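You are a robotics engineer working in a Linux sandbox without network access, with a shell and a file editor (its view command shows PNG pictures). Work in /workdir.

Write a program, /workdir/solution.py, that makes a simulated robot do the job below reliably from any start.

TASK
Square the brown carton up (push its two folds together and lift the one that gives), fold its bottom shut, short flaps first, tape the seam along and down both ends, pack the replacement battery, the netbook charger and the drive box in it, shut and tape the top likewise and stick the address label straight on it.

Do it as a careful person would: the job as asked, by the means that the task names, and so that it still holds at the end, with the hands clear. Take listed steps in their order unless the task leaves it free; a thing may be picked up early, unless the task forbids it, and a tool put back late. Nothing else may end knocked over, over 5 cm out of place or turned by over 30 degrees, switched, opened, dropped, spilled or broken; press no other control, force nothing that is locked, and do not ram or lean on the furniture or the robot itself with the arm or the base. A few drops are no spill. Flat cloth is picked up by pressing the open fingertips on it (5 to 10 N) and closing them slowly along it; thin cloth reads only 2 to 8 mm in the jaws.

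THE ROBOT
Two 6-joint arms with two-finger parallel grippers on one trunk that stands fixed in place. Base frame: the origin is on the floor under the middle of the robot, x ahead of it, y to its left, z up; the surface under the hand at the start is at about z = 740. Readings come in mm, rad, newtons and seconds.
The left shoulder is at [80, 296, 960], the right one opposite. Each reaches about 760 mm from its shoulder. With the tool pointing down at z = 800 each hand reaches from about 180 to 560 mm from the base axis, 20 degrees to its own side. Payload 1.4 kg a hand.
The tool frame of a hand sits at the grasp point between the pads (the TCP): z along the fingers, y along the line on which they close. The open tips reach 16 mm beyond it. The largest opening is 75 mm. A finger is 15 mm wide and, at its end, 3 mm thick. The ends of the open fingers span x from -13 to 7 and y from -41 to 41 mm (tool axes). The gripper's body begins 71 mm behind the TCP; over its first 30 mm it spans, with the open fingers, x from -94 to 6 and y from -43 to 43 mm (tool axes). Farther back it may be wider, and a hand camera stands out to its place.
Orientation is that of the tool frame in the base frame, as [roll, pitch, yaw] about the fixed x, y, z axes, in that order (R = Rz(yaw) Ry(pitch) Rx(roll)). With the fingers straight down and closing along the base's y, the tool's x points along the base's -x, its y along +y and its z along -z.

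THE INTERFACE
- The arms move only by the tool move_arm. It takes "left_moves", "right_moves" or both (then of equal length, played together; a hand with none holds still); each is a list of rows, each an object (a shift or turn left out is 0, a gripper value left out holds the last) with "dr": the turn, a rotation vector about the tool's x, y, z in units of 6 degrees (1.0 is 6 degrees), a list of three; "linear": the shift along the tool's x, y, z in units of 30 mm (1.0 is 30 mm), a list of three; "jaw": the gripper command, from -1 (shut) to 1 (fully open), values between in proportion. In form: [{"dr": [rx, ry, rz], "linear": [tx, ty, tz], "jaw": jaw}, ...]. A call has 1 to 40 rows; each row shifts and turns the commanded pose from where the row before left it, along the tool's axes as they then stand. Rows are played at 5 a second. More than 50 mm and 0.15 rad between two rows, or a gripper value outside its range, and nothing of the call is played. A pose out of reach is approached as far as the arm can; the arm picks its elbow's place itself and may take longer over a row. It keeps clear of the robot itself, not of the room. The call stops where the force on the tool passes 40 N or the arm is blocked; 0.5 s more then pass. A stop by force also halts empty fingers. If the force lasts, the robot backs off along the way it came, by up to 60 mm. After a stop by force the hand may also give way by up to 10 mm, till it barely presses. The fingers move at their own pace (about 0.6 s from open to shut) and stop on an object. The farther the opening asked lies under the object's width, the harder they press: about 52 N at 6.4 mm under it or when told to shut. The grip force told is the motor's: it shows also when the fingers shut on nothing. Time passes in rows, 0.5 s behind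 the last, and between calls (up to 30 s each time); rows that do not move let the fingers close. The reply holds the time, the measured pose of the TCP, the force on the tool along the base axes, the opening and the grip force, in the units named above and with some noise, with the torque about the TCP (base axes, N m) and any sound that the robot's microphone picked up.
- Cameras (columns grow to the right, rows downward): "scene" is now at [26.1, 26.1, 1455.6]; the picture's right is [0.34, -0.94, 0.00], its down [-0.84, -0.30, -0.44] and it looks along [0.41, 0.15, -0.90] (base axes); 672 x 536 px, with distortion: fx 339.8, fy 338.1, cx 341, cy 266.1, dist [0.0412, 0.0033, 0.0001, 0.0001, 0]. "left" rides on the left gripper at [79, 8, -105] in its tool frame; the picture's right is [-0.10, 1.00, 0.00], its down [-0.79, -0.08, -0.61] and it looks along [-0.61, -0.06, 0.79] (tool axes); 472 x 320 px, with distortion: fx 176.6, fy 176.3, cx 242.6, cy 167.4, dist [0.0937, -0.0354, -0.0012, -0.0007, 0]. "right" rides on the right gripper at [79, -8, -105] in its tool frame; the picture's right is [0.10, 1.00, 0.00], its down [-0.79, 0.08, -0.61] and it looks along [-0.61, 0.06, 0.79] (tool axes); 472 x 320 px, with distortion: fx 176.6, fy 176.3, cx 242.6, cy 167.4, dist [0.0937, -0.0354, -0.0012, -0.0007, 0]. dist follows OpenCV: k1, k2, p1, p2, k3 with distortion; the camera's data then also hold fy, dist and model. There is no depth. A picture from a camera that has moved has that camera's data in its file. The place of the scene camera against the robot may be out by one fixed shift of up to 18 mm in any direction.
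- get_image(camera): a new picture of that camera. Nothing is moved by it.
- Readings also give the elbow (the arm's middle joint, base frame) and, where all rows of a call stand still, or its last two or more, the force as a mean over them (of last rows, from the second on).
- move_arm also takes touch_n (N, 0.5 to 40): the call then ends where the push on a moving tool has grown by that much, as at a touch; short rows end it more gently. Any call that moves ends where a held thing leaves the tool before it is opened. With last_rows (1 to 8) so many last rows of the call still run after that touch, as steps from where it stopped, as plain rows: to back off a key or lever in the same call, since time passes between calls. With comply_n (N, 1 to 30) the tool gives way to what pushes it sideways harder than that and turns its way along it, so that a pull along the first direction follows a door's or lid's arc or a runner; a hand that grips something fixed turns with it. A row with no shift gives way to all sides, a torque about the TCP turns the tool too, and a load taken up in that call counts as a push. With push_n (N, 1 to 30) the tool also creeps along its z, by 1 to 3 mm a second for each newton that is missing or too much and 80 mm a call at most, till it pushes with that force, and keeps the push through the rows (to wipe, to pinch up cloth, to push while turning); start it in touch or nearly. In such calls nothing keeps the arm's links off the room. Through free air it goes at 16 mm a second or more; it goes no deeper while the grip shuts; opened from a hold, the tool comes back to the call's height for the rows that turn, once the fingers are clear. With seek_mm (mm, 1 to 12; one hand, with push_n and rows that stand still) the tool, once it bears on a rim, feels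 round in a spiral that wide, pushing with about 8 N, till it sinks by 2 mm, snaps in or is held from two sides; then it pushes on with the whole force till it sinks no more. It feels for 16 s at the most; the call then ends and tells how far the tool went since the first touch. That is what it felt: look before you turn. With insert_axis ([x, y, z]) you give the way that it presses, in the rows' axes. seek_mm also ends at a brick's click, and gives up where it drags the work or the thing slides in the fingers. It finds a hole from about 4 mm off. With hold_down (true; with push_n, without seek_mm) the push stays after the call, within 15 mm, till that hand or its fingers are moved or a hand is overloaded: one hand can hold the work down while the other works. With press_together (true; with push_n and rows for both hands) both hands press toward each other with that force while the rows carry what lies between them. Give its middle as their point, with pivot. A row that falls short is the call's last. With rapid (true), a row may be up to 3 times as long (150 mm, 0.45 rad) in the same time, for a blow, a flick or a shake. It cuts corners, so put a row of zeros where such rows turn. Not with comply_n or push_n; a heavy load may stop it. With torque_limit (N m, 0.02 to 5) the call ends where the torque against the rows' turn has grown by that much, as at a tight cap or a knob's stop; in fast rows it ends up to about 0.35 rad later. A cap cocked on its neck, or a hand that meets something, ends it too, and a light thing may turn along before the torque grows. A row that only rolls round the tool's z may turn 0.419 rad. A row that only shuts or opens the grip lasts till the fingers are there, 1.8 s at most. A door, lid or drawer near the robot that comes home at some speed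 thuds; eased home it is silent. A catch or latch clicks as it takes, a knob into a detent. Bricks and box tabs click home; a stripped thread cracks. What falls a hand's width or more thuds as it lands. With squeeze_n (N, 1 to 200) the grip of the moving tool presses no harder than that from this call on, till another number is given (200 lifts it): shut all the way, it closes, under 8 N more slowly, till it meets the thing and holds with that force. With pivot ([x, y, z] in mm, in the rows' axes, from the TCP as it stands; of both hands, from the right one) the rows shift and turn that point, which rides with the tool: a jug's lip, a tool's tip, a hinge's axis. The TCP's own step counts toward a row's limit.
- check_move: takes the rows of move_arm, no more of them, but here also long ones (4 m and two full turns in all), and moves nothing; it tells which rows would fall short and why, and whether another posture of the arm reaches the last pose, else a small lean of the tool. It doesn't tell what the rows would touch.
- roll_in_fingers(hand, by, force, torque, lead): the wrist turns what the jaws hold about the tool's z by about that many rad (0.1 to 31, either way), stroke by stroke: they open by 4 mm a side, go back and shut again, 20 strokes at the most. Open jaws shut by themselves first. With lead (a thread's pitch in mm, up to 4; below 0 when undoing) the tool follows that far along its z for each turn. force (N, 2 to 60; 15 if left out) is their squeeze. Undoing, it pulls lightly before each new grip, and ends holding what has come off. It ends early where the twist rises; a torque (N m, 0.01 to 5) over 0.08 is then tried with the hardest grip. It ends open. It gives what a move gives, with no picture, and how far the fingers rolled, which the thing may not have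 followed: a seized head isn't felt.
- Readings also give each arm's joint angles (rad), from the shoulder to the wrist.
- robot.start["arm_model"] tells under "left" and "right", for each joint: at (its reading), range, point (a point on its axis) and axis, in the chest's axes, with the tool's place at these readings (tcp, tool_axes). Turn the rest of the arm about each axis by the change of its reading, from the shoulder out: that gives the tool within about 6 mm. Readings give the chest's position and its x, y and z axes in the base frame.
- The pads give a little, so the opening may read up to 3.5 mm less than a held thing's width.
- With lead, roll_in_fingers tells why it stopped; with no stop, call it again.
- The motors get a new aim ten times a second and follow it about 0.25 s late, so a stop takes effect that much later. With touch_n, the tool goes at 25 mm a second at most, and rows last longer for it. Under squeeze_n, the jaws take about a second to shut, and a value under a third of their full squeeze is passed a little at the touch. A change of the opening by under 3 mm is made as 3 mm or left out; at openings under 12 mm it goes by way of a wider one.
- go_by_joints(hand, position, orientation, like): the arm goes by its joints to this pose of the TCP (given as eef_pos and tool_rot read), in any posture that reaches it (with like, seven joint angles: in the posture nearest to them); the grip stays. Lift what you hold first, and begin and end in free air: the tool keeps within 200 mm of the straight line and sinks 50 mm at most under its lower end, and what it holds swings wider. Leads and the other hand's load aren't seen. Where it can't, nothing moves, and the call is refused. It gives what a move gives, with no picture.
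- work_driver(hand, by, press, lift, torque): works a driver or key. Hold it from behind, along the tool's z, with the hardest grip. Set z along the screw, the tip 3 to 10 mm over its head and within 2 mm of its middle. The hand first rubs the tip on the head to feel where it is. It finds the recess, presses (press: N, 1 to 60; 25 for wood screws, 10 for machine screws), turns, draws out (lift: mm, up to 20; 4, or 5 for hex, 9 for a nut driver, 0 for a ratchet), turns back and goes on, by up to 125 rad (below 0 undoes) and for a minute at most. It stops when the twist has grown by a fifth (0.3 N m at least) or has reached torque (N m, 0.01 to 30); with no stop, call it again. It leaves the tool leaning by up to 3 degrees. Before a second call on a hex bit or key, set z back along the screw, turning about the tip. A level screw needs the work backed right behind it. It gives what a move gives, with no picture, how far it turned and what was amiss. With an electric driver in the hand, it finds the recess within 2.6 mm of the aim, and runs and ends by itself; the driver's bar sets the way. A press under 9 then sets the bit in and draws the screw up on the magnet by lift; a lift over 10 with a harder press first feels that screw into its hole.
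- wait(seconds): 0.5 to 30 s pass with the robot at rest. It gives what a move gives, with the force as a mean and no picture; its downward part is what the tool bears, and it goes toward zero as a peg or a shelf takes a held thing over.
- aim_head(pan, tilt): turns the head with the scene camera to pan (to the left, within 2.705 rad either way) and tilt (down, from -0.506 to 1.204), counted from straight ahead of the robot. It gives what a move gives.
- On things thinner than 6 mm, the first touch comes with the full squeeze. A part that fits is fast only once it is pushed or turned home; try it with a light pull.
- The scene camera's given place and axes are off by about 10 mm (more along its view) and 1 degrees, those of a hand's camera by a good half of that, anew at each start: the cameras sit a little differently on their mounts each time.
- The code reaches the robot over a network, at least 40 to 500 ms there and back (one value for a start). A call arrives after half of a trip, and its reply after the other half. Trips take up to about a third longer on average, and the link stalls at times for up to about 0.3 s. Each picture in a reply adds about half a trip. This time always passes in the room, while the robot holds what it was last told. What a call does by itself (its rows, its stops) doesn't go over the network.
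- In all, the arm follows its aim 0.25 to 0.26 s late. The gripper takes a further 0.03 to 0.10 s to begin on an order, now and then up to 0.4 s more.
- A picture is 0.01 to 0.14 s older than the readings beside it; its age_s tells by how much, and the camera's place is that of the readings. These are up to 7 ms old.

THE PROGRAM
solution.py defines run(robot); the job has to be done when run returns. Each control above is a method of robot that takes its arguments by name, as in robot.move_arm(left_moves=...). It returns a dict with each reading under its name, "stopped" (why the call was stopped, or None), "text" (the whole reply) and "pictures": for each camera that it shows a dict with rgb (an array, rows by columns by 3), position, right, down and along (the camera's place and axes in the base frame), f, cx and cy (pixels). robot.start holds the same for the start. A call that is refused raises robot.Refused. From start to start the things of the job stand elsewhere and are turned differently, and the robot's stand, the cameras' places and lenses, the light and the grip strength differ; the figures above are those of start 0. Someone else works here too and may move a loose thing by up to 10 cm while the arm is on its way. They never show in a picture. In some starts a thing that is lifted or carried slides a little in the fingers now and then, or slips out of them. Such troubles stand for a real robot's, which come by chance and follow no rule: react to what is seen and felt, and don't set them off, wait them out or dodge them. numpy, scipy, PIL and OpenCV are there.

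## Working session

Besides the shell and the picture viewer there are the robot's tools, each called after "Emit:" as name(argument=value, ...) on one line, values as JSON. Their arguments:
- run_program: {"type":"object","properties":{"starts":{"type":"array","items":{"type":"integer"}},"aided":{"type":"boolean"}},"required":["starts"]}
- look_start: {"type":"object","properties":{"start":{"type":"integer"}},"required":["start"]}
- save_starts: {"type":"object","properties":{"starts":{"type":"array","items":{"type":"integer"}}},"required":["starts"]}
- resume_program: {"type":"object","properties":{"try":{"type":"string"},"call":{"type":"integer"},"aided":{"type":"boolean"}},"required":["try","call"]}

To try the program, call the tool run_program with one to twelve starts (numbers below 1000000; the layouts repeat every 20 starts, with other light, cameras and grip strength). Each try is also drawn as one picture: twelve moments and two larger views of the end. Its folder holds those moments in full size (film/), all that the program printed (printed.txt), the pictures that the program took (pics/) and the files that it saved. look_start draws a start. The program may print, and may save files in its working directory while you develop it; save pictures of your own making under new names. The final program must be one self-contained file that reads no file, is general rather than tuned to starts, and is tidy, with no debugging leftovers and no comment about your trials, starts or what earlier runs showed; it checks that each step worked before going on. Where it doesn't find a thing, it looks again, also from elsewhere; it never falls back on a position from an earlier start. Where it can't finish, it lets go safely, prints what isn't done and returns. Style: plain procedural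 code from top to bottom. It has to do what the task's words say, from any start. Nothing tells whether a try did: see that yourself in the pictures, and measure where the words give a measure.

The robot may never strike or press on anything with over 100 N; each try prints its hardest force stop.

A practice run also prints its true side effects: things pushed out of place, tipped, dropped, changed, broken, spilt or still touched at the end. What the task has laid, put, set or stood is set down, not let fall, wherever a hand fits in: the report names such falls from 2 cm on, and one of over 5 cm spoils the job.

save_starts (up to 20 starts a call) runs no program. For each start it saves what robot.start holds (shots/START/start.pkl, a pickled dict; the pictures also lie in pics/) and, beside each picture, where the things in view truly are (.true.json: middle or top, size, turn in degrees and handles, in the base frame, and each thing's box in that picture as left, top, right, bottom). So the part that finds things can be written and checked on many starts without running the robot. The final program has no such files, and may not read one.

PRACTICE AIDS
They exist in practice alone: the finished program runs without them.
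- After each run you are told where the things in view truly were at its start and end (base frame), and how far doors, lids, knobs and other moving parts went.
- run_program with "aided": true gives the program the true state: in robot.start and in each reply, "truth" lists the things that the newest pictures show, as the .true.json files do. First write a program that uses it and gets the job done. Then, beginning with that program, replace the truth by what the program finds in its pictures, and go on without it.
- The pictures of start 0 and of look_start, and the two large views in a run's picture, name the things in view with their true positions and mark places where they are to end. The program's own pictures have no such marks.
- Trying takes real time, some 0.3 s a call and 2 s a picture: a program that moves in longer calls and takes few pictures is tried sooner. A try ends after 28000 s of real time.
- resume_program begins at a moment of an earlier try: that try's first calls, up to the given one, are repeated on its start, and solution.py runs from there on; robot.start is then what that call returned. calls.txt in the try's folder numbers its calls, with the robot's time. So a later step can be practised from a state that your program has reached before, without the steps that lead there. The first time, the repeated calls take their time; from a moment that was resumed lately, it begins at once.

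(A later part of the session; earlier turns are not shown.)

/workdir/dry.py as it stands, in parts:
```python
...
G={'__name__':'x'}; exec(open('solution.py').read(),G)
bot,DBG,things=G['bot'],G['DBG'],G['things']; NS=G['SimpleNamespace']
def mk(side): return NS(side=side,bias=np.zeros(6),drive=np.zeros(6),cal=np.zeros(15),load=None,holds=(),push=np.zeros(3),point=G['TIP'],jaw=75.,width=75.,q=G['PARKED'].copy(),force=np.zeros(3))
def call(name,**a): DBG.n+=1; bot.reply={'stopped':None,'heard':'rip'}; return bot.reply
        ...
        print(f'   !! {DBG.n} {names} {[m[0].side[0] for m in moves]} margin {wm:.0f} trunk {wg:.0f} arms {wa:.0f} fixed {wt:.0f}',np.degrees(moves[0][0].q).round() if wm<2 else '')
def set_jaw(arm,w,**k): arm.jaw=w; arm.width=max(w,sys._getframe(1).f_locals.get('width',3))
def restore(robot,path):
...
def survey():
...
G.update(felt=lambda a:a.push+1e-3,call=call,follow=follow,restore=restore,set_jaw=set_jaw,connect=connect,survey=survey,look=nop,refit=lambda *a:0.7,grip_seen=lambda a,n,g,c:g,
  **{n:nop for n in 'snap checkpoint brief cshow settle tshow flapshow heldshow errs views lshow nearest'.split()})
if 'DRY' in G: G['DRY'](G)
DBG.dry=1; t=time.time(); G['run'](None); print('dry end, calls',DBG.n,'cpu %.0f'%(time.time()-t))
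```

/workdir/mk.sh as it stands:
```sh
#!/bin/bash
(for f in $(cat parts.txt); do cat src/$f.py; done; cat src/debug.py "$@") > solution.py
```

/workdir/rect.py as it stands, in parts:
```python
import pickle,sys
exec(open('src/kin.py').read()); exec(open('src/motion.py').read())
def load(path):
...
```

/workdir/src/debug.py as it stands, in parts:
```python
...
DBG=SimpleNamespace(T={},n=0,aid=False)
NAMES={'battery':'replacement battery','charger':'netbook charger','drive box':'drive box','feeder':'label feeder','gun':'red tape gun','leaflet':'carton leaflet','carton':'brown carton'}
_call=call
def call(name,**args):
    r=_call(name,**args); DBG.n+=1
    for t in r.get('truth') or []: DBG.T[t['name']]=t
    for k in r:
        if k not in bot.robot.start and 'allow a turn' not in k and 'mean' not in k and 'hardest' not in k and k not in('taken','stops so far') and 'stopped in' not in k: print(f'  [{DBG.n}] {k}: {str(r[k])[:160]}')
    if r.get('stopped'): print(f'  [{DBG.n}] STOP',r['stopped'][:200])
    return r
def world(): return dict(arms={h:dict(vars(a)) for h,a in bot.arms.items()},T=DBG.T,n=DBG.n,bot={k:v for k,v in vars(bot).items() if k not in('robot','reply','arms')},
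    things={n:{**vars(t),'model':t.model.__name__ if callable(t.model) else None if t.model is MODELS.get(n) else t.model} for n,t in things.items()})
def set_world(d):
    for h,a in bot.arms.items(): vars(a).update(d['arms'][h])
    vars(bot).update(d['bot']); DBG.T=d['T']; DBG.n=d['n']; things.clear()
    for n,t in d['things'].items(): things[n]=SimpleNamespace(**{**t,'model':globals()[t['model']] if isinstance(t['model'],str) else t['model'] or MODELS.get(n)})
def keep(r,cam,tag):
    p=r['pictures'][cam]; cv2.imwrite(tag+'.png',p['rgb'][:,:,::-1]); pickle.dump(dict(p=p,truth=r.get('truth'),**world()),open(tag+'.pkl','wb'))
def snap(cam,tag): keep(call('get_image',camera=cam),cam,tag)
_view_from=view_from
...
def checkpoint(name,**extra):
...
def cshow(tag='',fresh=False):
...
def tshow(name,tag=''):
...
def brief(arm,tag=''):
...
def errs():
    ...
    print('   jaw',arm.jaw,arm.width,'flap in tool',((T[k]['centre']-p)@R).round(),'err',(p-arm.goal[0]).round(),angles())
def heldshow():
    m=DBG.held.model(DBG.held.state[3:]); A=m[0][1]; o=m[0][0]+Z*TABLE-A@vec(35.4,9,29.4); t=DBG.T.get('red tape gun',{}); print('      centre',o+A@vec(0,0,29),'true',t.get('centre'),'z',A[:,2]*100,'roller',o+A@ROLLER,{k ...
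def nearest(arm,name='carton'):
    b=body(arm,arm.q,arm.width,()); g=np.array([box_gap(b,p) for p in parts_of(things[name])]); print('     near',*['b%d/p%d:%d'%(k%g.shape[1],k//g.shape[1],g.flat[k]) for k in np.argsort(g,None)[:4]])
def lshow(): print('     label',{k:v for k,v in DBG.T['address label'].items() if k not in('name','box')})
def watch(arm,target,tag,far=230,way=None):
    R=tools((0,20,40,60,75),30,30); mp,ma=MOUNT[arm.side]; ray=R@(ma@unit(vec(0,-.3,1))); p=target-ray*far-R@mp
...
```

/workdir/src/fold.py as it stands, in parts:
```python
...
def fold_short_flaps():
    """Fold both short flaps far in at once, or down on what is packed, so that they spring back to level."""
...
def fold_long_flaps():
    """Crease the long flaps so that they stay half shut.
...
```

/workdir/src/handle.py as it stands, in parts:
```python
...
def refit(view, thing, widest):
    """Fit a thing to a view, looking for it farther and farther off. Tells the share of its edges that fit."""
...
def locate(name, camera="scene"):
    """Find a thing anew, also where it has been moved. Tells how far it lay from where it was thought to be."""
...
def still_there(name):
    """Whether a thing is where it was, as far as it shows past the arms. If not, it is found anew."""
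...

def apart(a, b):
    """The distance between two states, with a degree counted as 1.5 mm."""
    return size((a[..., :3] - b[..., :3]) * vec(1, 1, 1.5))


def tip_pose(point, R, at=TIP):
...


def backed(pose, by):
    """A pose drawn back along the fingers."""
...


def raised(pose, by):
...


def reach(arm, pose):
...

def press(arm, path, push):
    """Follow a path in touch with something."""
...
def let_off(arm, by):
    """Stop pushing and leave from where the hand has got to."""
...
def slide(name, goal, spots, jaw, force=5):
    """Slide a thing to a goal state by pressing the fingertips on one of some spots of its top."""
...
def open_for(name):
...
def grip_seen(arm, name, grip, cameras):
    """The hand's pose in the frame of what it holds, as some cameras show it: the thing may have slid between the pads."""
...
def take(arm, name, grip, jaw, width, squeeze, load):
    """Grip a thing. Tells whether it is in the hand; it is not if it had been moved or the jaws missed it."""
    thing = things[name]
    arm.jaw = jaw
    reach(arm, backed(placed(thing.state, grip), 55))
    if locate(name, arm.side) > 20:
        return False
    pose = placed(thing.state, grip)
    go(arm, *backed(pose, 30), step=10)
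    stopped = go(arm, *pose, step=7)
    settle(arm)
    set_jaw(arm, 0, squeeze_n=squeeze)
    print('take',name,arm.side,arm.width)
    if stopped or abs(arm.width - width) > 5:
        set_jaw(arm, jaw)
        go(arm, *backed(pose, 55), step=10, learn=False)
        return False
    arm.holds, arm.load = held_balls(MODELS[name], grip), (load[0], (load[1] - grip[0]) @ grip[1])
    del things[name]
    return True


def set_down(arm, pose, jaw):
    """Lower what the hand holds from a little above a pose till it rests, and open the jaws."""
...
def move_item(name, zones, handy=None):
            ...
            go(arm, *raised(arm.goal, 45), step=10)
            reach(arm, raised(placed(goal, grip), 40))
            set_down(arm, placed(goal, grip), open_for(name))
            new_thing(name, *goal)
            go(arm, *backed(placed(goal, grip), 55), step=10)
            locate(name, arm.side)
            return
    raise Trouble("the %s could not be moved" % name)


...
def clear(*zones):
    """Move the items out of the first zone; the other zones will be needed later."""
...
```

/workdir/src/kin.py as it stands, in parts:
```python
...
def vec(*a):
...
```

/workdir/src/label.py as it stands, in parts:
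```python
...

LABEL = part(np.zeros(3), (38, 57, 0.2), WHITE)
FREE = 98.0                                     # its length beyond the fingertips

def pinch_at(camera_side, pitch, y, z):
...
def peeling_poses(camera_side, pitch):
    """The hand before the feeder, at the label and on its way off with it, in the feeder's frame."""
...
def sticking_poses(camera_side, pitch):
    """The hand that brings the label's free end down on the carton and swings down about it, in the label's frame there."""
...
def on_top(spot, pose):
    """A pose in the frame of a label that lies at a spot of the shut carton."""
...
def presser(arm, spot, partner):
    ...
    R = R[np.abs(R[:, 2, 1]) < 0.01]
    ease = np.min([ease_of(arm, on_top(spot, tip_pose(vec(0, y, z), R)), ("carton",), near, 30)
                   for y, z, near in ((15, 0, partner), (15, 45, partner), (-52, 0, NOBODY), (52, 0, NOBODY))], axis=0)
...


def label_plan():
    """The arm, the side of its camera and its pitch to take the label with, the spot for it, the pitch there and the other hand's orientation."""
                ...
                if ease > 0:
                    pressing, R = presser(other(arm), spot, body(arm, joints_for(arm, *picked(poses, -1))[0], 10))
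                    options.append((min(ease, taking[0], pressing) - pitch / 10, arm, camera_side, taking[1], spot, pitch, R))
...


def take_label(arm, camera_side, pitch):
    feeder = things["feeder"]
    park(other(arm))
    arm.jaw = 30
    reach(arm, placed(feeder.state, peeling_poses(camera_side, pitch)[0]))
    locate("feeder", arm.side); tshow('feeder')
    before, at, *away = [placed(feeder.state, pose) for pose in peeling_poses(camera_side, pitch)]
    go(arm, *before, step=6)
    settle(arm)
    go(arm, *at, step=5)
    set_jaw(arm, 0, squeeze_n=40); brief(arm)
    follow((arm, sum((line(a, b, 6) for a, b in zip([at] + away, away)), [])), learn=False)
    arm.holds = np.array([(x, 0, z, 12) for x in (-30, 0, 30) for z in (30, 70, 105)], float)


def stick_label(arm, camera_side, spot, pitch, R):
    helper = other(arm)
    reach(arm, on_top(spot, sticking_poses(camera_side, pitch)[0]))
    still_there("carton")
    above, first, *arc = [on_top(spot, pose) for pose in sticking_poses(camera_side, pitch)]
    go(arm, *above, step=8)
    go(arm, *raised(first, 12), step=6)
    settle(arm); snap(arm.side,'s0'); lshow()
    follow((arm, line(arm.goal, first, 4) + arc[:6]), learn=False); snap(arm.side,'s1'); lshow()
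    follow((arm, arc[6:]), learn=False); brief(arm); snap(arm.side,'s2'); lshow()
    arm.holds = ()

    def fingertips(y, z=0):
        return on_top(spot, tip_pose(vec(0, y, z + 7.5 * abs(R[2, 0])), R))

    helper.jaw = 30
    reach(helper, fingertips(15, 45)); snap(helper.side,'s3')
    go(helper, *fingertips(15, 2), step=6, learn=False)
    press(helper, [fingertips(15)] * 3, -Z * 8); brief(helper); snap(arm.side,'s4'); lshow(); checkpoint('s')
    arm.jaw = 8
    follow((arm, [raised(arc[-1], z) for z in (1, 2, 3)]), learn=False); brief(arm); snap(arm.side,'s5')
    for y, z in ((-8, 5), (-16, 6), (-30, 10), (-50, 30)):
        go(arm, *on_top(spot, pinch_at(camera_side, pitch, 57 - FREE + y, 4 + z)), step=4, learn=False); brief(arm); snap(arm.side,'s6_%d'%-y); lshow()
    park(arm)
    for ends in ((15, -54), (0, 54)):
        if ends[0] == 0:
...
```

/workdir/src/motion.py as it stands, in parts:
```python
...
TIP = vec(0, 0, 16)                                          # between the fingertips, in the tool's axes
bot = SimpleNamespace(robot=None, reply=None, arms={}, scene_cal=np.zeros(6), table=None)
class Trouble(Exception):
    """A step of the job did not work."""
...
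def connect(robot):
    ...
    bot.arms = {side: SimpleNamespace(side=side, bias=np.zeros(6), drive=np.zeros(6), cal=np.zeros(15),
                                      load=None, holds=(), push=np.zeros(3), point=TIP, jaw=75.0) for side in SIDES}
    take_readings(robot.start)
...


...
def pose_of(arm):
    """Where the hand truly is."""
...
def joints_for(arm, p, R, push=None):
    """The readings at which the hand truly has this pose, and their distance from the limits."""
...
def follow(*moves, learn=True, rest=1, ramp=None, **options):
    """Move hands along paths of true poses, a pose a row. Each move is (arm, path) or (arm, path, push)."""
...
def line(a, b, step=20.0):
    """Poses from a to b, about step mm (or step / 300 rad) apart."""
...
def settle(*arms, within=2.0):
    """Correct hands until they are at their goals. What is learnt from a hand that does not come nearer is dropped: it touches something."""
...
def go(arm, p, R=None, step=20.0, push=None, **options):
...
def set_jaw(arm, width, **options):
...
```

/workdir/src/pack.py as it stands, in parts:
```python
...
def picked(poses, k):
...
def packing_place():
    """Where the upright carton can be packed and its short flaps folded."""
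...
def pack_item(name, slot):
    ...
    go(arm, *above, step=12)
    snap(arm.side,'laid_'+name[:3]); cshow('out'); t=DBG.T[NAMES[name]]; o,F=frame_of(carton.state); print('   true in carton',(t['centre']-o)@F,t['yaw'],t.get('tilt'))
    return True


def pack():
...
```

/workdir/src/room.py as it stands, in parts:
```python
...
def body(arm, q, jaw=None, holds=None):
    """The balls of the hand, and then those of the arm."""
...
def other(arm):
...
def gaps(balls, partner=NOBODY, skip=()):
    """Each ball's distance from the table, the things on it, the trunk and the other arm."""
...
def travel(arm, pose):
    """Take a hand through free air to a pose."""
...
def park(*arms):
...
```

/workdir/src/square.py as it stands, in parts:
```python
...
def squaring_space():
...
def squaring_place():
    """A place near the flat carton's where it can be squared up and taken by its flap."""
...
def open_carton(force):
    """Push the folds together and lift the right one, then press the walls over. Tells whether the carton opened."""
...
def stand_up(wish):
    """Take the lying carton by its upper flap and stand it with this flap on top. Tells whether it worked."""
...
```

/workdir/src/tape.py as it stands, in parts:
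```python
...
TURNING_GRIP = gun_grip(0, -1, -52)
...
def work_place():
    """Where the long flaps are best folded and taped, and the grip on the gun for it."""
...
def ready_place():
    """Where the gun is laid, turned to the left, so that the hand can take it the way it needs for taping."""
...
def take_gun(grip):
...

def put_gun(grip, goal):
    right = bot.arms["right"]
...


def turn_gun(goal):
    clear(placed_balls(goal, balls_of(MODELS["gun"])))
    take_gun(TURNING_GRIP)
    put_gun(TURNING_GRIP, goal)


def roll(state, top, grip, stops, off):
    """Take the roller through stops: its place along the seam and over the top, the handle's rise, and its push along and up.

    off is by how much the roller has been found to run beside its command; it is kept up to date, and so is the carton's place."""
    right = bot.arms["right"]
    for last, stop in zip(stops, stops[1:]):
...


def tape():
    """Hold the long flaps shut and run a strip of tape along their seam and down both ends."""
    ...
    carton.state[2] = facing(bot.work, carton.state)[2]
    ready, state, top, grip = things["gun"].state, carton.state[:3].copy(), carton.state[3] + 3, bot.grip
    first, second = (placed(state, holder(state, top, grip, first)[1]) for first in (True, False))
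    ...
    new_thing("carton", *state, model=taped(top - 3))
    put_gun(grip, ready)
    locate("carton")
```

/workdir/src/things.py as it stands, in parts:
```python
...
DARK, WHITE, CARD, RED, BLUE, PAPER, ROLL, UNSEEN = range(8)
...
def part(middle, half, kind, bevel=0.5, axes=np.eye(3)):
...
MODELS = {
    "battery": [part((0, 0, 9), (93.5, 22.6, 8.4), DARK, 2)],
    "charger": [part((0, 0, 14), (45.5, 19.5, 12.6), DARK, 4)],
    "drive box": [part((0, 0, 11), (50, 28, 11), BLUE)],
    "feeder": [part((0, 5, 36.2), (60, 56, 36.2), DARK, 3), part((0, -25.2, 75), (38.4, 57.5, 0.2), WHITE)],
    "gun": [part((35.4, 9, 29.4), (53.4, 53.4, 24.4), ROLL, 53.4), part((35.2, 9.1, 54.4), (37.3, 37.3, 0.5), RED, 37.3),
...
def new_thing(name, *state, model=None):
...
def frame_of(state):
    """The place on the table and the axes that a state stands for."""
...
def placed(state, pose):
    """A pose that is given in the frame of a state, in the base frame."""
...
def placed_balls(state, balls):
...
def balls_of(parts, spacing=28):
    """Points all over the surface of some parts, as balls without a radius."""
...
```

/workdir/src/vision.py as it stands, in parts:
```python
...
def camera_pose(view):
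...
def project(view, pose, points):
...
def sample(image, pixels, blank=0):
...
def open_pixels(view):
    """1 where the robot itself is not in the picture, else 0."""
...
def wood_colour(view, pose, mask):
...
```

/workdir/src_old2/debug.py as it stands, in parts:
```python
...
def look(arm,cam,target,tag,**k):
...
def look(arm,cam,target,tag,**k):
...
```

View /workdir/tmp/m.png

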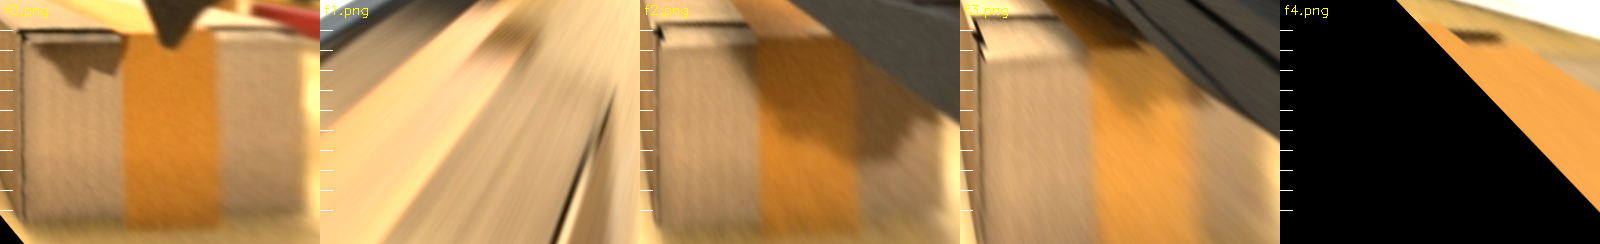

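```bash
cd /workdir
python - <<'E'
s=open('src/label.py').read()
i=s.index('def take_label')
s=s[:i]+'''def take_label(arm, camera_side, pitch):
    feeder = things["feeder"]
    park(other(arm))
    arm.jaw = 30
    for _ in range(3):
        reach(arm, placed(feeder.state, peeling_poses(camera_side, pitch)[0]))
        if locate("feeder", arm.side) < 20:
            break
    tshow('feeder')
    before, at, *away = [placed(feeder.state, pose) for pose in peeling_poses(camera_side, pitch)]
    go(arm, *before, step=6)
    settle(arm)
    go(arm, *at, step=5)
    set_jaw(arm, 0, squeeze_n=40); brief(arm)
    if arm.width > 2.5:
        set_jaw(arm, 30)
        go(arm, *before, step=6, learn=False)
        raise Trouble("the jaws caught the feeder")
    follow((arm, sum((line(a, b, 6) for a, b in zip([at] + away, away)), [])), learn=False)
    arm.holds = np.array([(x, 0, z, 12) for x in (-30, 0, 30) for z in (30, 70, 105)], float)


def whiteness(view, points):
    """How much brighter than the table's wood some places are."""
    pose = camera_pose(view)
    return np.median(sample(view.colours, project(view, pose, points))[:, 0]) / wood_colour(view, pose, open_pixels(view))[0]


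def stick_label(arm, camera_side, spot, pitch, R):
    helper = other(arm)
    for _ in range(3):
        reach(arm, on_top(spot, sticking_poses(camera_side, pitch)[0]))
        if still_there("carton"):
            break
    above, first, *arc = [on_top(spot, pose) for pose in sticking_poses(camera_side, pitch)]
    go(arm, *above, step=8)
    go(arm, *raised(first, 12), step=6)
    settle(arm); lshow()
    follow((arm, line(arm.goal, first, 4) + arc), learn=False); brief(arm); lshow()
    arm.holds = ()

    def fingertips(y, z=0):
        return on_top(spot, tip_pose(vec(0, y, z + 7.5 * abs(R[2, 0])), R))

    def dab(y):
        go(helper, *fingertips(y, 16), step=8)
        go(helper, *fingertips(y, 2), step=6, learn=False)
        press(helper, [fingertips(y)] * 3, -Z * 8); brief(helper)

    helper.jaw = 36
    reach(helper, fingertips(15, 45))
    dab(15)
    arm.jaw = 8
    off = [on_top(spot, pinch_at(camera_side, pitch, 57 - FREE + y, 4 + z)) for y, z in ((0, 3), (-8, 5), (-16, 6), (-30, 10), (-50, 30))]
    follow((arm, [raised(arc[-1], z) for z in (1, 2, 3)] + sum((line(a, b, 4) for a, b in zip(off, off[1:])), [])), learn=False); lshow()
    park(arm)
    for y in (-8, -28, -48, 32, 48):
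        let_off(helper, Z * 16)
        dab(y)
    let_off(helper, Z * 45)
    park(helper)


def check_label(spot):
    """Find the label on the carton and see that it lies along the seam."""
    locate("carton")
    place, axes = on_top(spot, (np.zeros(3), np.eye(3)))
    yaw = things["carton"].state[2] + spot[2]
    label = SimpleNamespace(name="label", state=vec(*place[:2], yaw), model=[part(Z * 97.5, (38, 57, 0.2), WHITE)])
    fit = refit(look("scene"), label, 35)
    print('label fit',fit,label.state,place,yaw); lshow()
    if fit < 0.42 or abs(label.state[2] - yaw) > 10:
        raise Trouble("the label does not lie straight on the carton")


def label():
    arm, camera_side, taking_pitch, spot, pitch, R = label_plan()
    take_label(arm, camera_side, taking_pitch)
    stick_label(arm, camera_side, spot, pitch, R)
    check_label(spot)
'''
s=s.replace('LABEL = part(np.zeros(3), (38, 57, 0.2), WHITE)\n','')
i=s.index('def whiteness'); j=s.index('def stick_label'); s=s[:i]+s[j:]
s=s.replace('body(arm, joints_for(arm, *picked(poses, -1))[0], 10))','body(arm, joints_for(arm, *picked(poses, -1))[0], 10))').replace('("carton",), near, 30)','("carton",), near, 36)')
open('src/label.py','w').write(s)

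open('src/main.py','w').write('''
# ---------------------------------------------------------------- the job

def plan_places():
    bot.work, bot.grip = work_place()


def square_up():
    for force in (21, 25, 28):
        if things["carton"].model is not MODELS["carton"]:
            return
        place = squaring_place()
        clear(placed_balls(place, squaring_space()))
        if apart(place, things["carton"].state) > 0:
            slide("carton", place, [vec(x, y, 9) for x in (0, 70, 140) for y in (-25, 25)], 75)
        opened = open_carton(force)
        locate("carton")
        if opened:
            return
    raise Trouble("the carton does not open")


def stand_on_end():
    carton = things["carton"]
    if carton.model is lying and not stand_up(bot.work if carton.state[3] > 120 else packing_place()):
        raise Trouble("the jaws missed the carton's flap")
    locate("carton")


def shut_short_flaps():
    if not fold_short_flaps():
        raise Trouble("a short flap did not go down")


def shut_long_flaps():
    if not fold_long_flaps():
        raise Trouble("a long flap did not go down")


def ready_the_gun():
    bot.home = turn_gun(ready_place())


def put_the_gun_back():
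    turn_gun(bot.home)


STEPS = (("plan the work", plan_places), ("square the carton up", square_up), ("stand it bottom up", stand_on_end),
         ("fold the bottom's short flaps", shut_short_flaps), ("fold the bottom's long flaps", shut_long_flaps),
         ("lay the tape gun ready", ready_the_gun), ("tape the bottom", tape), ("tip the carton over", tip_over),
         ("stand it upright", stand_on_end), ("pack it", pack), ("fold the top's short flaps", shut_short_flaps),
         ("fold the top's long flaps", shut_long_flaps), ("tape the top", tape), ("put the tape gun back", put_the_gun_back),
         ("stick the label on", label))


def let_go():
    """Bring both hands clear, after putting what they hold back where it came from."""
    for arm in bot.arms.values():
        arm.point = TIP
        if not arm.held and arm.jaw < 5 and 0.5 < arm.width < 9:
            set_jaw(arm, 20)
        here = pose_of(arm)
        if gaps(body(arm, arm.q)).min() < 20:
            let_off(arm, Z * 35 - here[1][:, 2] * 25)
        arm.holds = arm.holds if arm.held else ()
    for arm in sorted(bot.arms.values(), key=lambda arm: bool(arm.held)):
        if arm.held:
            put_down(arm, arm.held.state)
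        park(arm)


def attempt(step):
    """Do a step, from a fresh look at the table, and try it again if it goes wrong. Tells whether it is done."""
    for _ in range(3):
        try:
            look_round()
            step()
            return True
        except (Trouble, bot.robot.Refused) as trouble:
            print("Trouble:", trouble)
        with suppress(Trouble, bot.robot.Refused):
            let_go()
    return False


def run(robot):
    connect(robot)
    try:
        survey()
    except (Trouble, robot.Refused) as trouble:
        print("Nothing is done:", trouble)
        return
    for k, (_, step) in enumerate(STEPS):
        if not attempt(step):
            print("Not done:", "; ".join(name for name, _ in STEPS[k:]))
            return
    print("The carton is packed, taped and labelled.")
''')

s=open('src/handle.py').read()
s=s.replace('''def apart(a, b):''','''def look_round():
    """See whether things are still where they were, and find those that have been moved or have fallen."""
    park(*bot.arms.values())
    view = look("scene")
    for thing in things.values():
        expected = thing.state.copy()
        if refit(view, thing, 125) < 0.6 or apart(thing.state, expected) < 12:
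            thing.state = expected
        else: print('moved',thing.name,expected,thing.state)


def apart(a, b):''')
s=s.replace('''    del things[name]
    return True
''','''    arm.held = SimpleNamespace(name=name, state=things.pop(name).state, grip=grip, jaw=jaw, width=arm.width)
    return True
''')
s=s.replace('''    set_jaw(arm, jaw)
    arm.holds = ()

''','''    arm.held, arm.holds = None, ()
    set_jaw(arm, jaw)


def put_down(arm, goal):
    """Lay what the hand holds on the table."""
    held = arm.held
    travel(arm, raised(placed(goal, held.grip), 40))
    pose = placed(goal, grip_seen(arm, held.name, held.grip, (arm.side,)))
    go(arm, *raised(pose, 20), step=8)
    settle(arm)
    set_down(arm, pose, held.jaw)
    new_thing(held.name, *goal)
    go(arm, *backed(pose, 55), step=10)
    locate(held.name, arm.side); tshow(held.name)

''')
s=s.replace('''            reach(arm, raised(placed(goal, grip), 40))
            set_down(arm, placed(goal, grip), open_for(name))
            new_thing(name, *goal)
            go(arm, *backed(placed(goal, grip), 55), step=10)
            locate(name, arm.side)
            return
''','''            put_down(arm, goal)
            return
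''')
open('src/handle.py','w').write(s)

s=open('src/tape.py').read()
i=s.index('def put_gun'); j=s.index('def roll(')
s=s[:i]+'''def turn_gun(goal):
    """Lay the gun down in another state. Tells the one that it was in."""
    right = bot.arms["right"]
    clear(placed_balls(goal, balls_of(MODELS["gun"])))
    take_gun(TURNING_GRIP)
    state = right.held.state
    put_down(right, goal)
    return state


'''+s[j:]
s=s.replace('''    put_gun(grip, ready)
''','''    right.held.grip = grip
    put_down(right, right.held.state)
''').replace('ready, state, top, grip = things["gun"].state, carton','state, top, grip = carton')
open('src/tape.py','w').write(s)

s=open('src/motion.py').read()
s=s.replace("load=None, holds=(), push","load=None, held=None, holds=(), push")
open('src/motion.py','w').write(s)

s=open('src/debug.py').read()
s=s.replace("_call=call\n","""_call=call
_print=print
LOG=open('log.txt','a',buffering=1)
def print(*a):
    _print(*a,file=LOG)
    if str(a[0]).startswith(('Trouble','Not','The carton')) or getattr(DBG,'loud',0): _print(DBG.n,*a)
def steps_from(k,last=99):
    for i,(name,step) in list(enumerate(STEPS))[k:last+1]:
        print('=====',i,name,'t',bot.reply.get('clock'))
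        if not attempt(step): return print('Not done',i,name)
        cshow('done',DBG.aid); checkpoint(str(i+1))
    print('The carton is done')
def whole(robot):
    connect(robot); DBG.aid='truth' in robot.start
    for t in robot.start.get('truth') or []: DBG.T[t['name']]=t
    survey(); errs(); print(bot.table,{n:t.state.round() for n,t in things.items()}); checkpoint('0'); steps_from(0)
""").replace("def lshow(): print(","def lshow():\n    if 'address label' in DBG.T: print(")
s=s.replace("cshow('out'); t=","cshow('out'); t=")
s=s.replace("def heldshow():\n","def heldshow():\n    if not DBG.aid: return\n")
open('src/debug.py','w').write(s)
s=open('src/pack.py').read()
s=s.replace("""    snap(arm.side,'laid_'+name[:3]); cshow('out'); t=DBG.T[NAMES[name]]; o,F=frame_of(carton.state); print('   true in carton',(t['centre']-o)@F,t['yaw'],t.get('tilt'))
""","""    laidshow(arm,name)
""")
open('src/pack.py','w').write(s)
open('src/debug.py','a').write('''def laidshow(arm,name):
    snap(arm.side,'laid_'+name[:3])
    if DBG.aid: cshow('out'); t=DBG.T[NAMES[name]]; o,F=frame_of(things['carton'].state); print('   true in carton',(t['centre']-o)@F,t['yaw']-things['carton'].state[2],t.get('tilt'))
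''')
open('exp/whole.py','w').write('def run(robot): whole(robot)\n')
s=open('dry.py').read()
s=s.replace("load=None,holds","load=None,held=None,holds").replace("lshow nearest","lshow nearest laidshow").replace("DBG.dry=1;","DBG.dry=1; G['print']=print; bot.robot=NS(Refused=KeyboardInterrupt,start={}); bot.reply={};").replace("G['run'](None)","G['run'](bot.robot)")
open('dry.py','w').write(s)
E
echo "kin motion things room vision survey handle square fold tape tip pack label main" > parts.txt; cat mk.sh layouts.py; ./mk.sh exp/whole.py; export OMP_NUM_THREADS=1 OPENBLAS_NUM_THREADS=1; (python dry.py 0 > tmp/d0.txt 2>&1 &  python dry.py 1 > tmp/d1.txt 2>&1; wait); grep -v "^   (\|^     \|^==" tmp/d0.txt | cut -c1-200;
```

```text
#!/bin/bash
(for f in $(cat parts.txt); do cat src/$f.py; done; cat src/debug.py "$@") > solution.py
"""layouts as perceived in earlier runs"""
def layout(s):
    things.clear()
    for r in sorted(glob.glob('/workdir/runs/*_start*/ck_survey.pkl'))[::-1]:
        if int(r.split('start')[1].split('/')[0])%20==s:
            d=pickle.load(open(r,'rb')); bot.table=d['bot']['table']
            for n,t in d['things'].items(): new_thing(n,*t['state'])
            return True
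    if not os.path.exists(f'/workdir/tmp/ba{s}.pkl'): return False
    for n,st in pickle.load(open(f'/workdir/tmp/ba{s}.pkl','rb'))['states'].items(): new_thing(n.replace('flat ',''),*st)
    bot.table=(max(205,things['leaflet'].state[0]-600),things['leaflet'].state[1]+260); return True
def top_view(extra=(),label=''):
    k=.3; im=np.full((int(750*k),int(1150*k),3),255,np.uint8); px=lambda p:np.int32(np.round(np.c_[(500-p[:,1])*k,(850-p[:,0])*k]))
    cv2.polylines(im,[px(np.array([[bot.table[0],-700],[bot.table[0],bot.table[1]],[900,bot.table[1]]]))],0,(150,150,150)); cv2.polylines(im,[px(np.array([[160,-425],[160,425]]))],0,(0,0,0))
    for parts,col in [(parts_of(t),{'carton':(30,100,160),'gun':(0,0,255),'feeder':(0,140,0)}.get(n,(0,0,0))) for n,t in things.items()]+list(extra):
        for p in parts: cv2.polylines(im,[cv2.convexHull(px(balls_of([p])))],1,col,1)
    cv2.putText(im,label,(2,im.shape[0]-3),0,.38,(0,0,200)); return im
(205, np.float64(464.5880347898186)) {'leaflet': array([699., 205., -87.]), 'feeder': array([ 635.,  -98., -101.]), 'gun': array([ 394., -280.,   11.]), 'carton': array([259.,  30., -83.]), 'drive box
work [440.  60. 165.] [ 4.8 16.3 20.9] 31.764908474243793 19.12748837921889
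landing 14.188766656992374 left -1 [390. 120. -75.]
move charger 9 left [533. 134. 122.] [550. 200.  99.] 15.0
take charger left 38.0
3
tools 25 [ 5.  0. -9.] [-9.  0. -5.] [-6. -0. -8.] [ 8.  0. -6.]
drag [390. 120. -75.] [440.  60. -15.] left 1.0 -1.0 -20.0 0.0 111 10
tools 26 [ 4. -6. -7.] [-9. -5. -0.] [ 0.  7. -7.] [ 9. -4. -4.]
ready [ 393.5 -280.    11. ] [ 393.5 -310.    51. ] 21.19021025948737 [68.3]
take gun right 21.5
take gun right 21.5
34.999999999999986 [ 89.2  -0.  177.1]
tipping [400.3 159.9 185. ] score 7 way 0 tools 16
move charger 9 left [550. 200.  99.] [550. 300.  99.] 15.0
take charger left 38.0
tipping [400.3 159.9 185. ] score 15 way 0 tools 16
[(array([ 0. ,  0.7, -0.7]), array([0.5, 0.6, 0.6])), (array([-0. , -0.7, -0.7]), array([ 1., -0.,  0.]))]
landing 24.233248919675727 left 1 [400.   20.  247.5]
3
pack battery [-0. 32.] left [np.float64(7.0), np.float64(4.0), np.float64(-50.0), np.float64(-254.0)]
move battery 12 left [247. 329.  90.] [250. 325.  90.] 0.0
take battery left 44.2
pack battery [-0. 32.] left [np.float64(7.0), np.float64(4.0), np.float64(7.0), np.float64(-241.0)]
take battery left 44.2
pack charger [-58. -13.] left [np.float64(9.0), np.float64(9.0), np.float64(9.0), np.float64(-418.0)]
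take charger left 38.0
pack drive box [ 50. -18.] left [np.float64(6.0), np.float64(-74.0), np.float64(6.0), np.float64(-568.0)]
take drive box left 55.0
tools 24 [ 5.  0. -9.] [-9.  0. -5.] [-5. -0. -9.] [ 9.  0. -5.]
drag [400.   20.  247.5] [440.  60. 165.] left -1.0 1.0 10.0 0.0 122 11
tools 26 [-4.  6. -7.] [1. 8. 6.] [-0. -7. -7.] [-9.  4. -4.]
take gun right 21.5
45.00000000000001 [ 51.3  -0.  108.3]
take gun right 21.5
label 3 left -1 35 [ 0. 22. 90.] 35.0 [-0.6 -0.3 -0.7] [ 0.5 -0.9  0. ]
   !! 436 ['go', 'take_label', 'label'] ['l'] margin 38 trunk 77 arms 99 fixed -1 
   !! 437 ['go', 'take_label', 'label'] ['l'] margin 40 trunk 78 arms 99 fixed -1 
Trouble: the jaws caught the feeder
label 3 left -1 35 [ 0. 22. 90.] 35.0 [-0.6 -0.3 -0.7] [ 0.5 -0.9  0. ]
   !! 441 ['go', 'take_label', 'label'] ['l'] margin 38 trunk 77 arms 99 fixed -1 
   !! 442 ['go', 'take_label', 'label'] ['l'] margin 40 trunk 78 arms 99 fixed -1 
Trouble: the jaws caught the feeder
label 3 left -1 35 [ 0. 22. 90.] 35.0 [-0.6 -0.3 -0.7] [ 0.5 -0.9  0. ]
   !! 446 ['go', 'take_label', 'label'] ['l'] margin 38 trunk 77 arms 99 fixed -1 
   !! 447 ['go', 'take_label', 'label'] ['l'] margin 40 trunk 78 arms 99 fixed -1 
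Trouble: the jaws caught the feeder
Not done 14 stick the label on
dry end, calls 448 cpu 57
```

```bash
cd /workdir && sed -i "s/f_locals.get('width',3))/f_locals.get('width',0 if sys._getframe(1).f_code.co_name=='take_label' else 3))/" dry.py && sed -i "s/errs(); print(bot.table,{n:t.state.round() for n,t in things.items()}); checkpoint('0')/errs(); print(bot.table,{n:t.state.round() for n,t in things.items()}); checkpoint('survey')/" src/debug.py && ./mk.sh exp/whole.py && cat > alldry.sh <<'E'
#!/bin/bash
export OMP_NUM_THREADS=1 OPENBLAS_NUM_THREADS=1
echo "$@" | tr ' ' '\n' | xargs -P2 -I{} sh -c 'python dry.py {} > tmp/d{}.txt 2>&1'
for s in "$@"; do echo "L$s moves $(grep -c '^move ' tmp/d$s.txt) $(tail -1 tmp/d$s.txt) | $(grep '^work' tmp/d$s.txt | cut -c1-70)"; grep '!!\|Trouble\|Not done\|Error' tmp/d$s.txt | grep -v "take_label.*fixed -\?[0-2] " | cut -c1-150 | head -6; done
E
chmod +x alldry.sh; ./alldry.sh 0 1 2 4 5 6 9 11 12 13 17
```

```text
L0 moves 3 dry end, calls 469 cpu 55 | work [440.  60. 165.] [ 4.8 16.3 20.9] 31.764908474243793 19.127488379
L1 moves 1 dry end, calls 449 cpu 75 | work [440. -60. 150.] [-53.3  16.8  20.2] 102.53815646344523 15.031278
   !! 26 ['go', 'open_carton', 'square_up'] ['l'] margin -12 trunk 60 arms 99 fixed 99 [  1.  75.  14. 100.  61. -17.]
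   !! 31 ['travel', 'park', 'locate'] ['l'] margin -11 trunk 63 arms 99 fixed 99 [-54.  -0.  72.  68.  90.   0.]
   !! 416 ['go', 'take_label', 'label'] ['r'] margin 25 trunk 95 arms 99 fixed -4 
   !! 426 ['stick_label', 'label', 'attempt'] ['r'] margin 30 trunk 50 arms -3 fixed 99 
   !! 427 ['travel', 'park', 'stick_label'] ['r'] margin 17 trunk 49 arms -2 fixed 99 
   !! 448 ['press', 'let_off', 'stick_label'] ['l'] margin -4 trunk 56 arms 99 fixed 99 [ 40.  70.  14.  75.  68. -45.]
L2 moves 7 dry end, calls 506 cpu 80 | work [455.   0. 150.] [ 8.6 22.3 23.2] 25.39830072224987 15.5396627492
   !! 52 ['go', 'stand_up', 'stand_on_end'] ['r'] margin -7 trunk 81 arms 99 fixed 99 [ 43.  59.  14.  95.  96. -62.]
   !! 53 ['travel', 'park', 'locate'] ['r'] margin -7 trunk 84 arms 99 fixed 99 [-54.  -0.  72.  68.  90.   0.]
   !! 75 ['leave_flaps', 'fold_short_flaps', 'shut_short_flaps'] ['l', 'r'] margin 1 trunk 99 arms 74 fixed 99 [ 31.   8.  90.  59.  69. -40.]
   !! 77 ['travel', 'park', 'look_round'] ['r'] margin 1 trunk 99 arms 99 fixed 99 [-54.  -0.  72.  68.  90.   0.]
   !! 483 ['stick_label', 'label', 'attempt'] ['r'] margin 15 trunk 62 arms 3 fixed 99 
   !! 484 ['travel', 'park', 'stick_label'] ['r'] margin 6 trunk 50 arms 2 fixed 99 
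L4 moves 5 dry end, calls 488 cpu 73 | work [455. -40. 150.] [ 1.3 22.2 28.4] 32.513838559629804 15.565345087
   !! 80 ['go', 'drag', 'come_to_flaps'] ['l'] margin -3 trunk 85 arms 99 fixed 99 [ 50.  58.  14.  79. 100.  17.]
   !! 310 ['go', 'pack_item', '<genexpr>'] ['l'] margin -2 trunk 34 arms 99 fixed 99 [ 62.  80.  14.  67. 106.  40.]
   !! 465 ['stick_label', 'label', 'attempt'] ['r'] margin 27 trunk 62 arms -8 fixed 99 
   !! 466 ['travel', 'park', 'stick_label'] ['r'] margin 6 trunk 36 arms -8 fixed 99 
   !! 487 ['press', 'let_off', 'stick_label'] ['l'] margin -5 trunk 57 arms 99 fixed 99 [ 38.  70.  14.  76.  67. -48.]
L5 moves 3 dry end, calls 447 cpu 55 | work [470.  60. 155.] [15.7 28.5 29.1] 41.13477202832067 2.07044560866
   !! 52 ['go', 'stand_up', 'stand_on_end'] ['l'] margin -1 trunk 97 arms 99 fixed 99 [ 31.  52.  28.  89.  97. -60.]
   !! 53 ['travel', 'park', 'locate'] ['l'] margin -1 trunk 99 arms 99 fixed 99 [-54.  -0.  72.  68.  90.   0.]
   !! 81 ['go', 'drag', 'come_to_flaps'] ['l'] margin 2 trunk 97 arms 99 fixed 99 [39. 52. 22. 86. 95. 13.]
L6 moves 3 dry end, calls 193 cpu 107 | work [440. -80. 150.] [-57.1  16.7  20.2] 95.06342683604052 16.7638814
   !! 34 ['go', 'stand_up', 'stand_on_end'] ['r'] margin -1 trunk 97 arms 99 fixed 99 [ 31.  52.  28.  89.  97. -60.]
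   !! 35 ['travel', 'park', 'locate'] ['r'] margin -1 trunk 99 arms 99 fixed 99 [-54.  -0.  72.  68.  90.   0.]
Trouble: no room for the battery
Trouble: no room for the battery
Trouble: no room for the battery
Not done 8 stand it upright
L9 moves 6 dry end, calls 454 cpu 86 | work [ 440. -100.  150.] [-60.9  14.   20.2] 69.66612484808435 16.7442
Trouble: the label can't be brought to the carton
Trouble: the label can't be brought to the carton
Trouble: the label can't be brought to the carton
Not done 14 stick the label on
L11 moves 4 dry end, calls 425 cpu 81 | work [ 440. -100.  150.] [-60.9  14.   20.2] 111.12690745280847 16.744
   !! 44 ['go', 'stand_up', 'stand_on_end'] ['r'] margin -1 trunk 97 arms 99 fixed 99 [ 31.  52.  28.  89.  97. -60.]
   !! 45 ['travel', 'park', 'locate'] ['r'] margin -1 trunk 99 arms 99 fixed 99 [-54.  -0.  72.  68.  90.   0.]
Trouble: the label can't be brought to the carton
Trouble: the label can't be brought to the carton
Trouble: the label can't be brought to the carton
Not done 14 stick the label on
L12 moves 6 dry end, calls 490 cpu 62 | work [425.  60. 175.] [-53.9  16.1  21.5] 36.10624522116973 15.8442466
   !! 52 ['go', 'stand_up', 'stand_on_end'] ['l'] margin 44 trunk 2 arms 99 fixed 99 
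   !! 234 ['tip_over', 'attempt', 'steps_from'] ['r', 'l'] margin -6 trunk 48 arms 99 fixed 65 [43. 28. 79. 30. 74. 74.]
   !! 235 ['travel', 'park', 'locate'] ['l'] margin -6 trunk 51 arms 99 fixed 90 [-54.  -0.  72.  68.  90.   0.]
   !! 269 ['go', 'move_item', 'pack_item'] ['l'] margin 41 trunk -8 arms 99 fixed 99 
   !! 270 ['travel', 'put_down', 'move_item'] ['l'] margin 37 trunk -0 arms 99 fixed 99 
   !! 457 ['go', 'take_label', 'label'] ['r'] margin 54 trunk 99 arms 99 fixed -3 
L13 moves 4 dry end, calls 464 cpu 57 | work [440.  60. 165.] [ 4.8 16.3 20.8] 44.69057249794839 19.1274883792
   !! 44 ['go', 'stand_up', 'stand_on_end'] ['r'] margin 25 trunk 2 arms 87 fixed 99 
   !! 375 ['go', 'tape', 'attempt'] ['r'] margin 41 trunk 69 arms 99 fixed 3 
   !! 432 ['take_label', 'label', 'attempt'] ['l'] margin 17 trunk 56 arms 99 fixed 3 
L17 moves 0 dry end, calls 24 cpu 17 | work [455. -40. 150.] [ 1.3 22.2 28.4] 53.485897019213 15.565345087730
Trouble: the charger is out of reach
Trouble: the charger is out of reach
Trouble: the charger is out of reach
Not done 2 stand it bottom up
```

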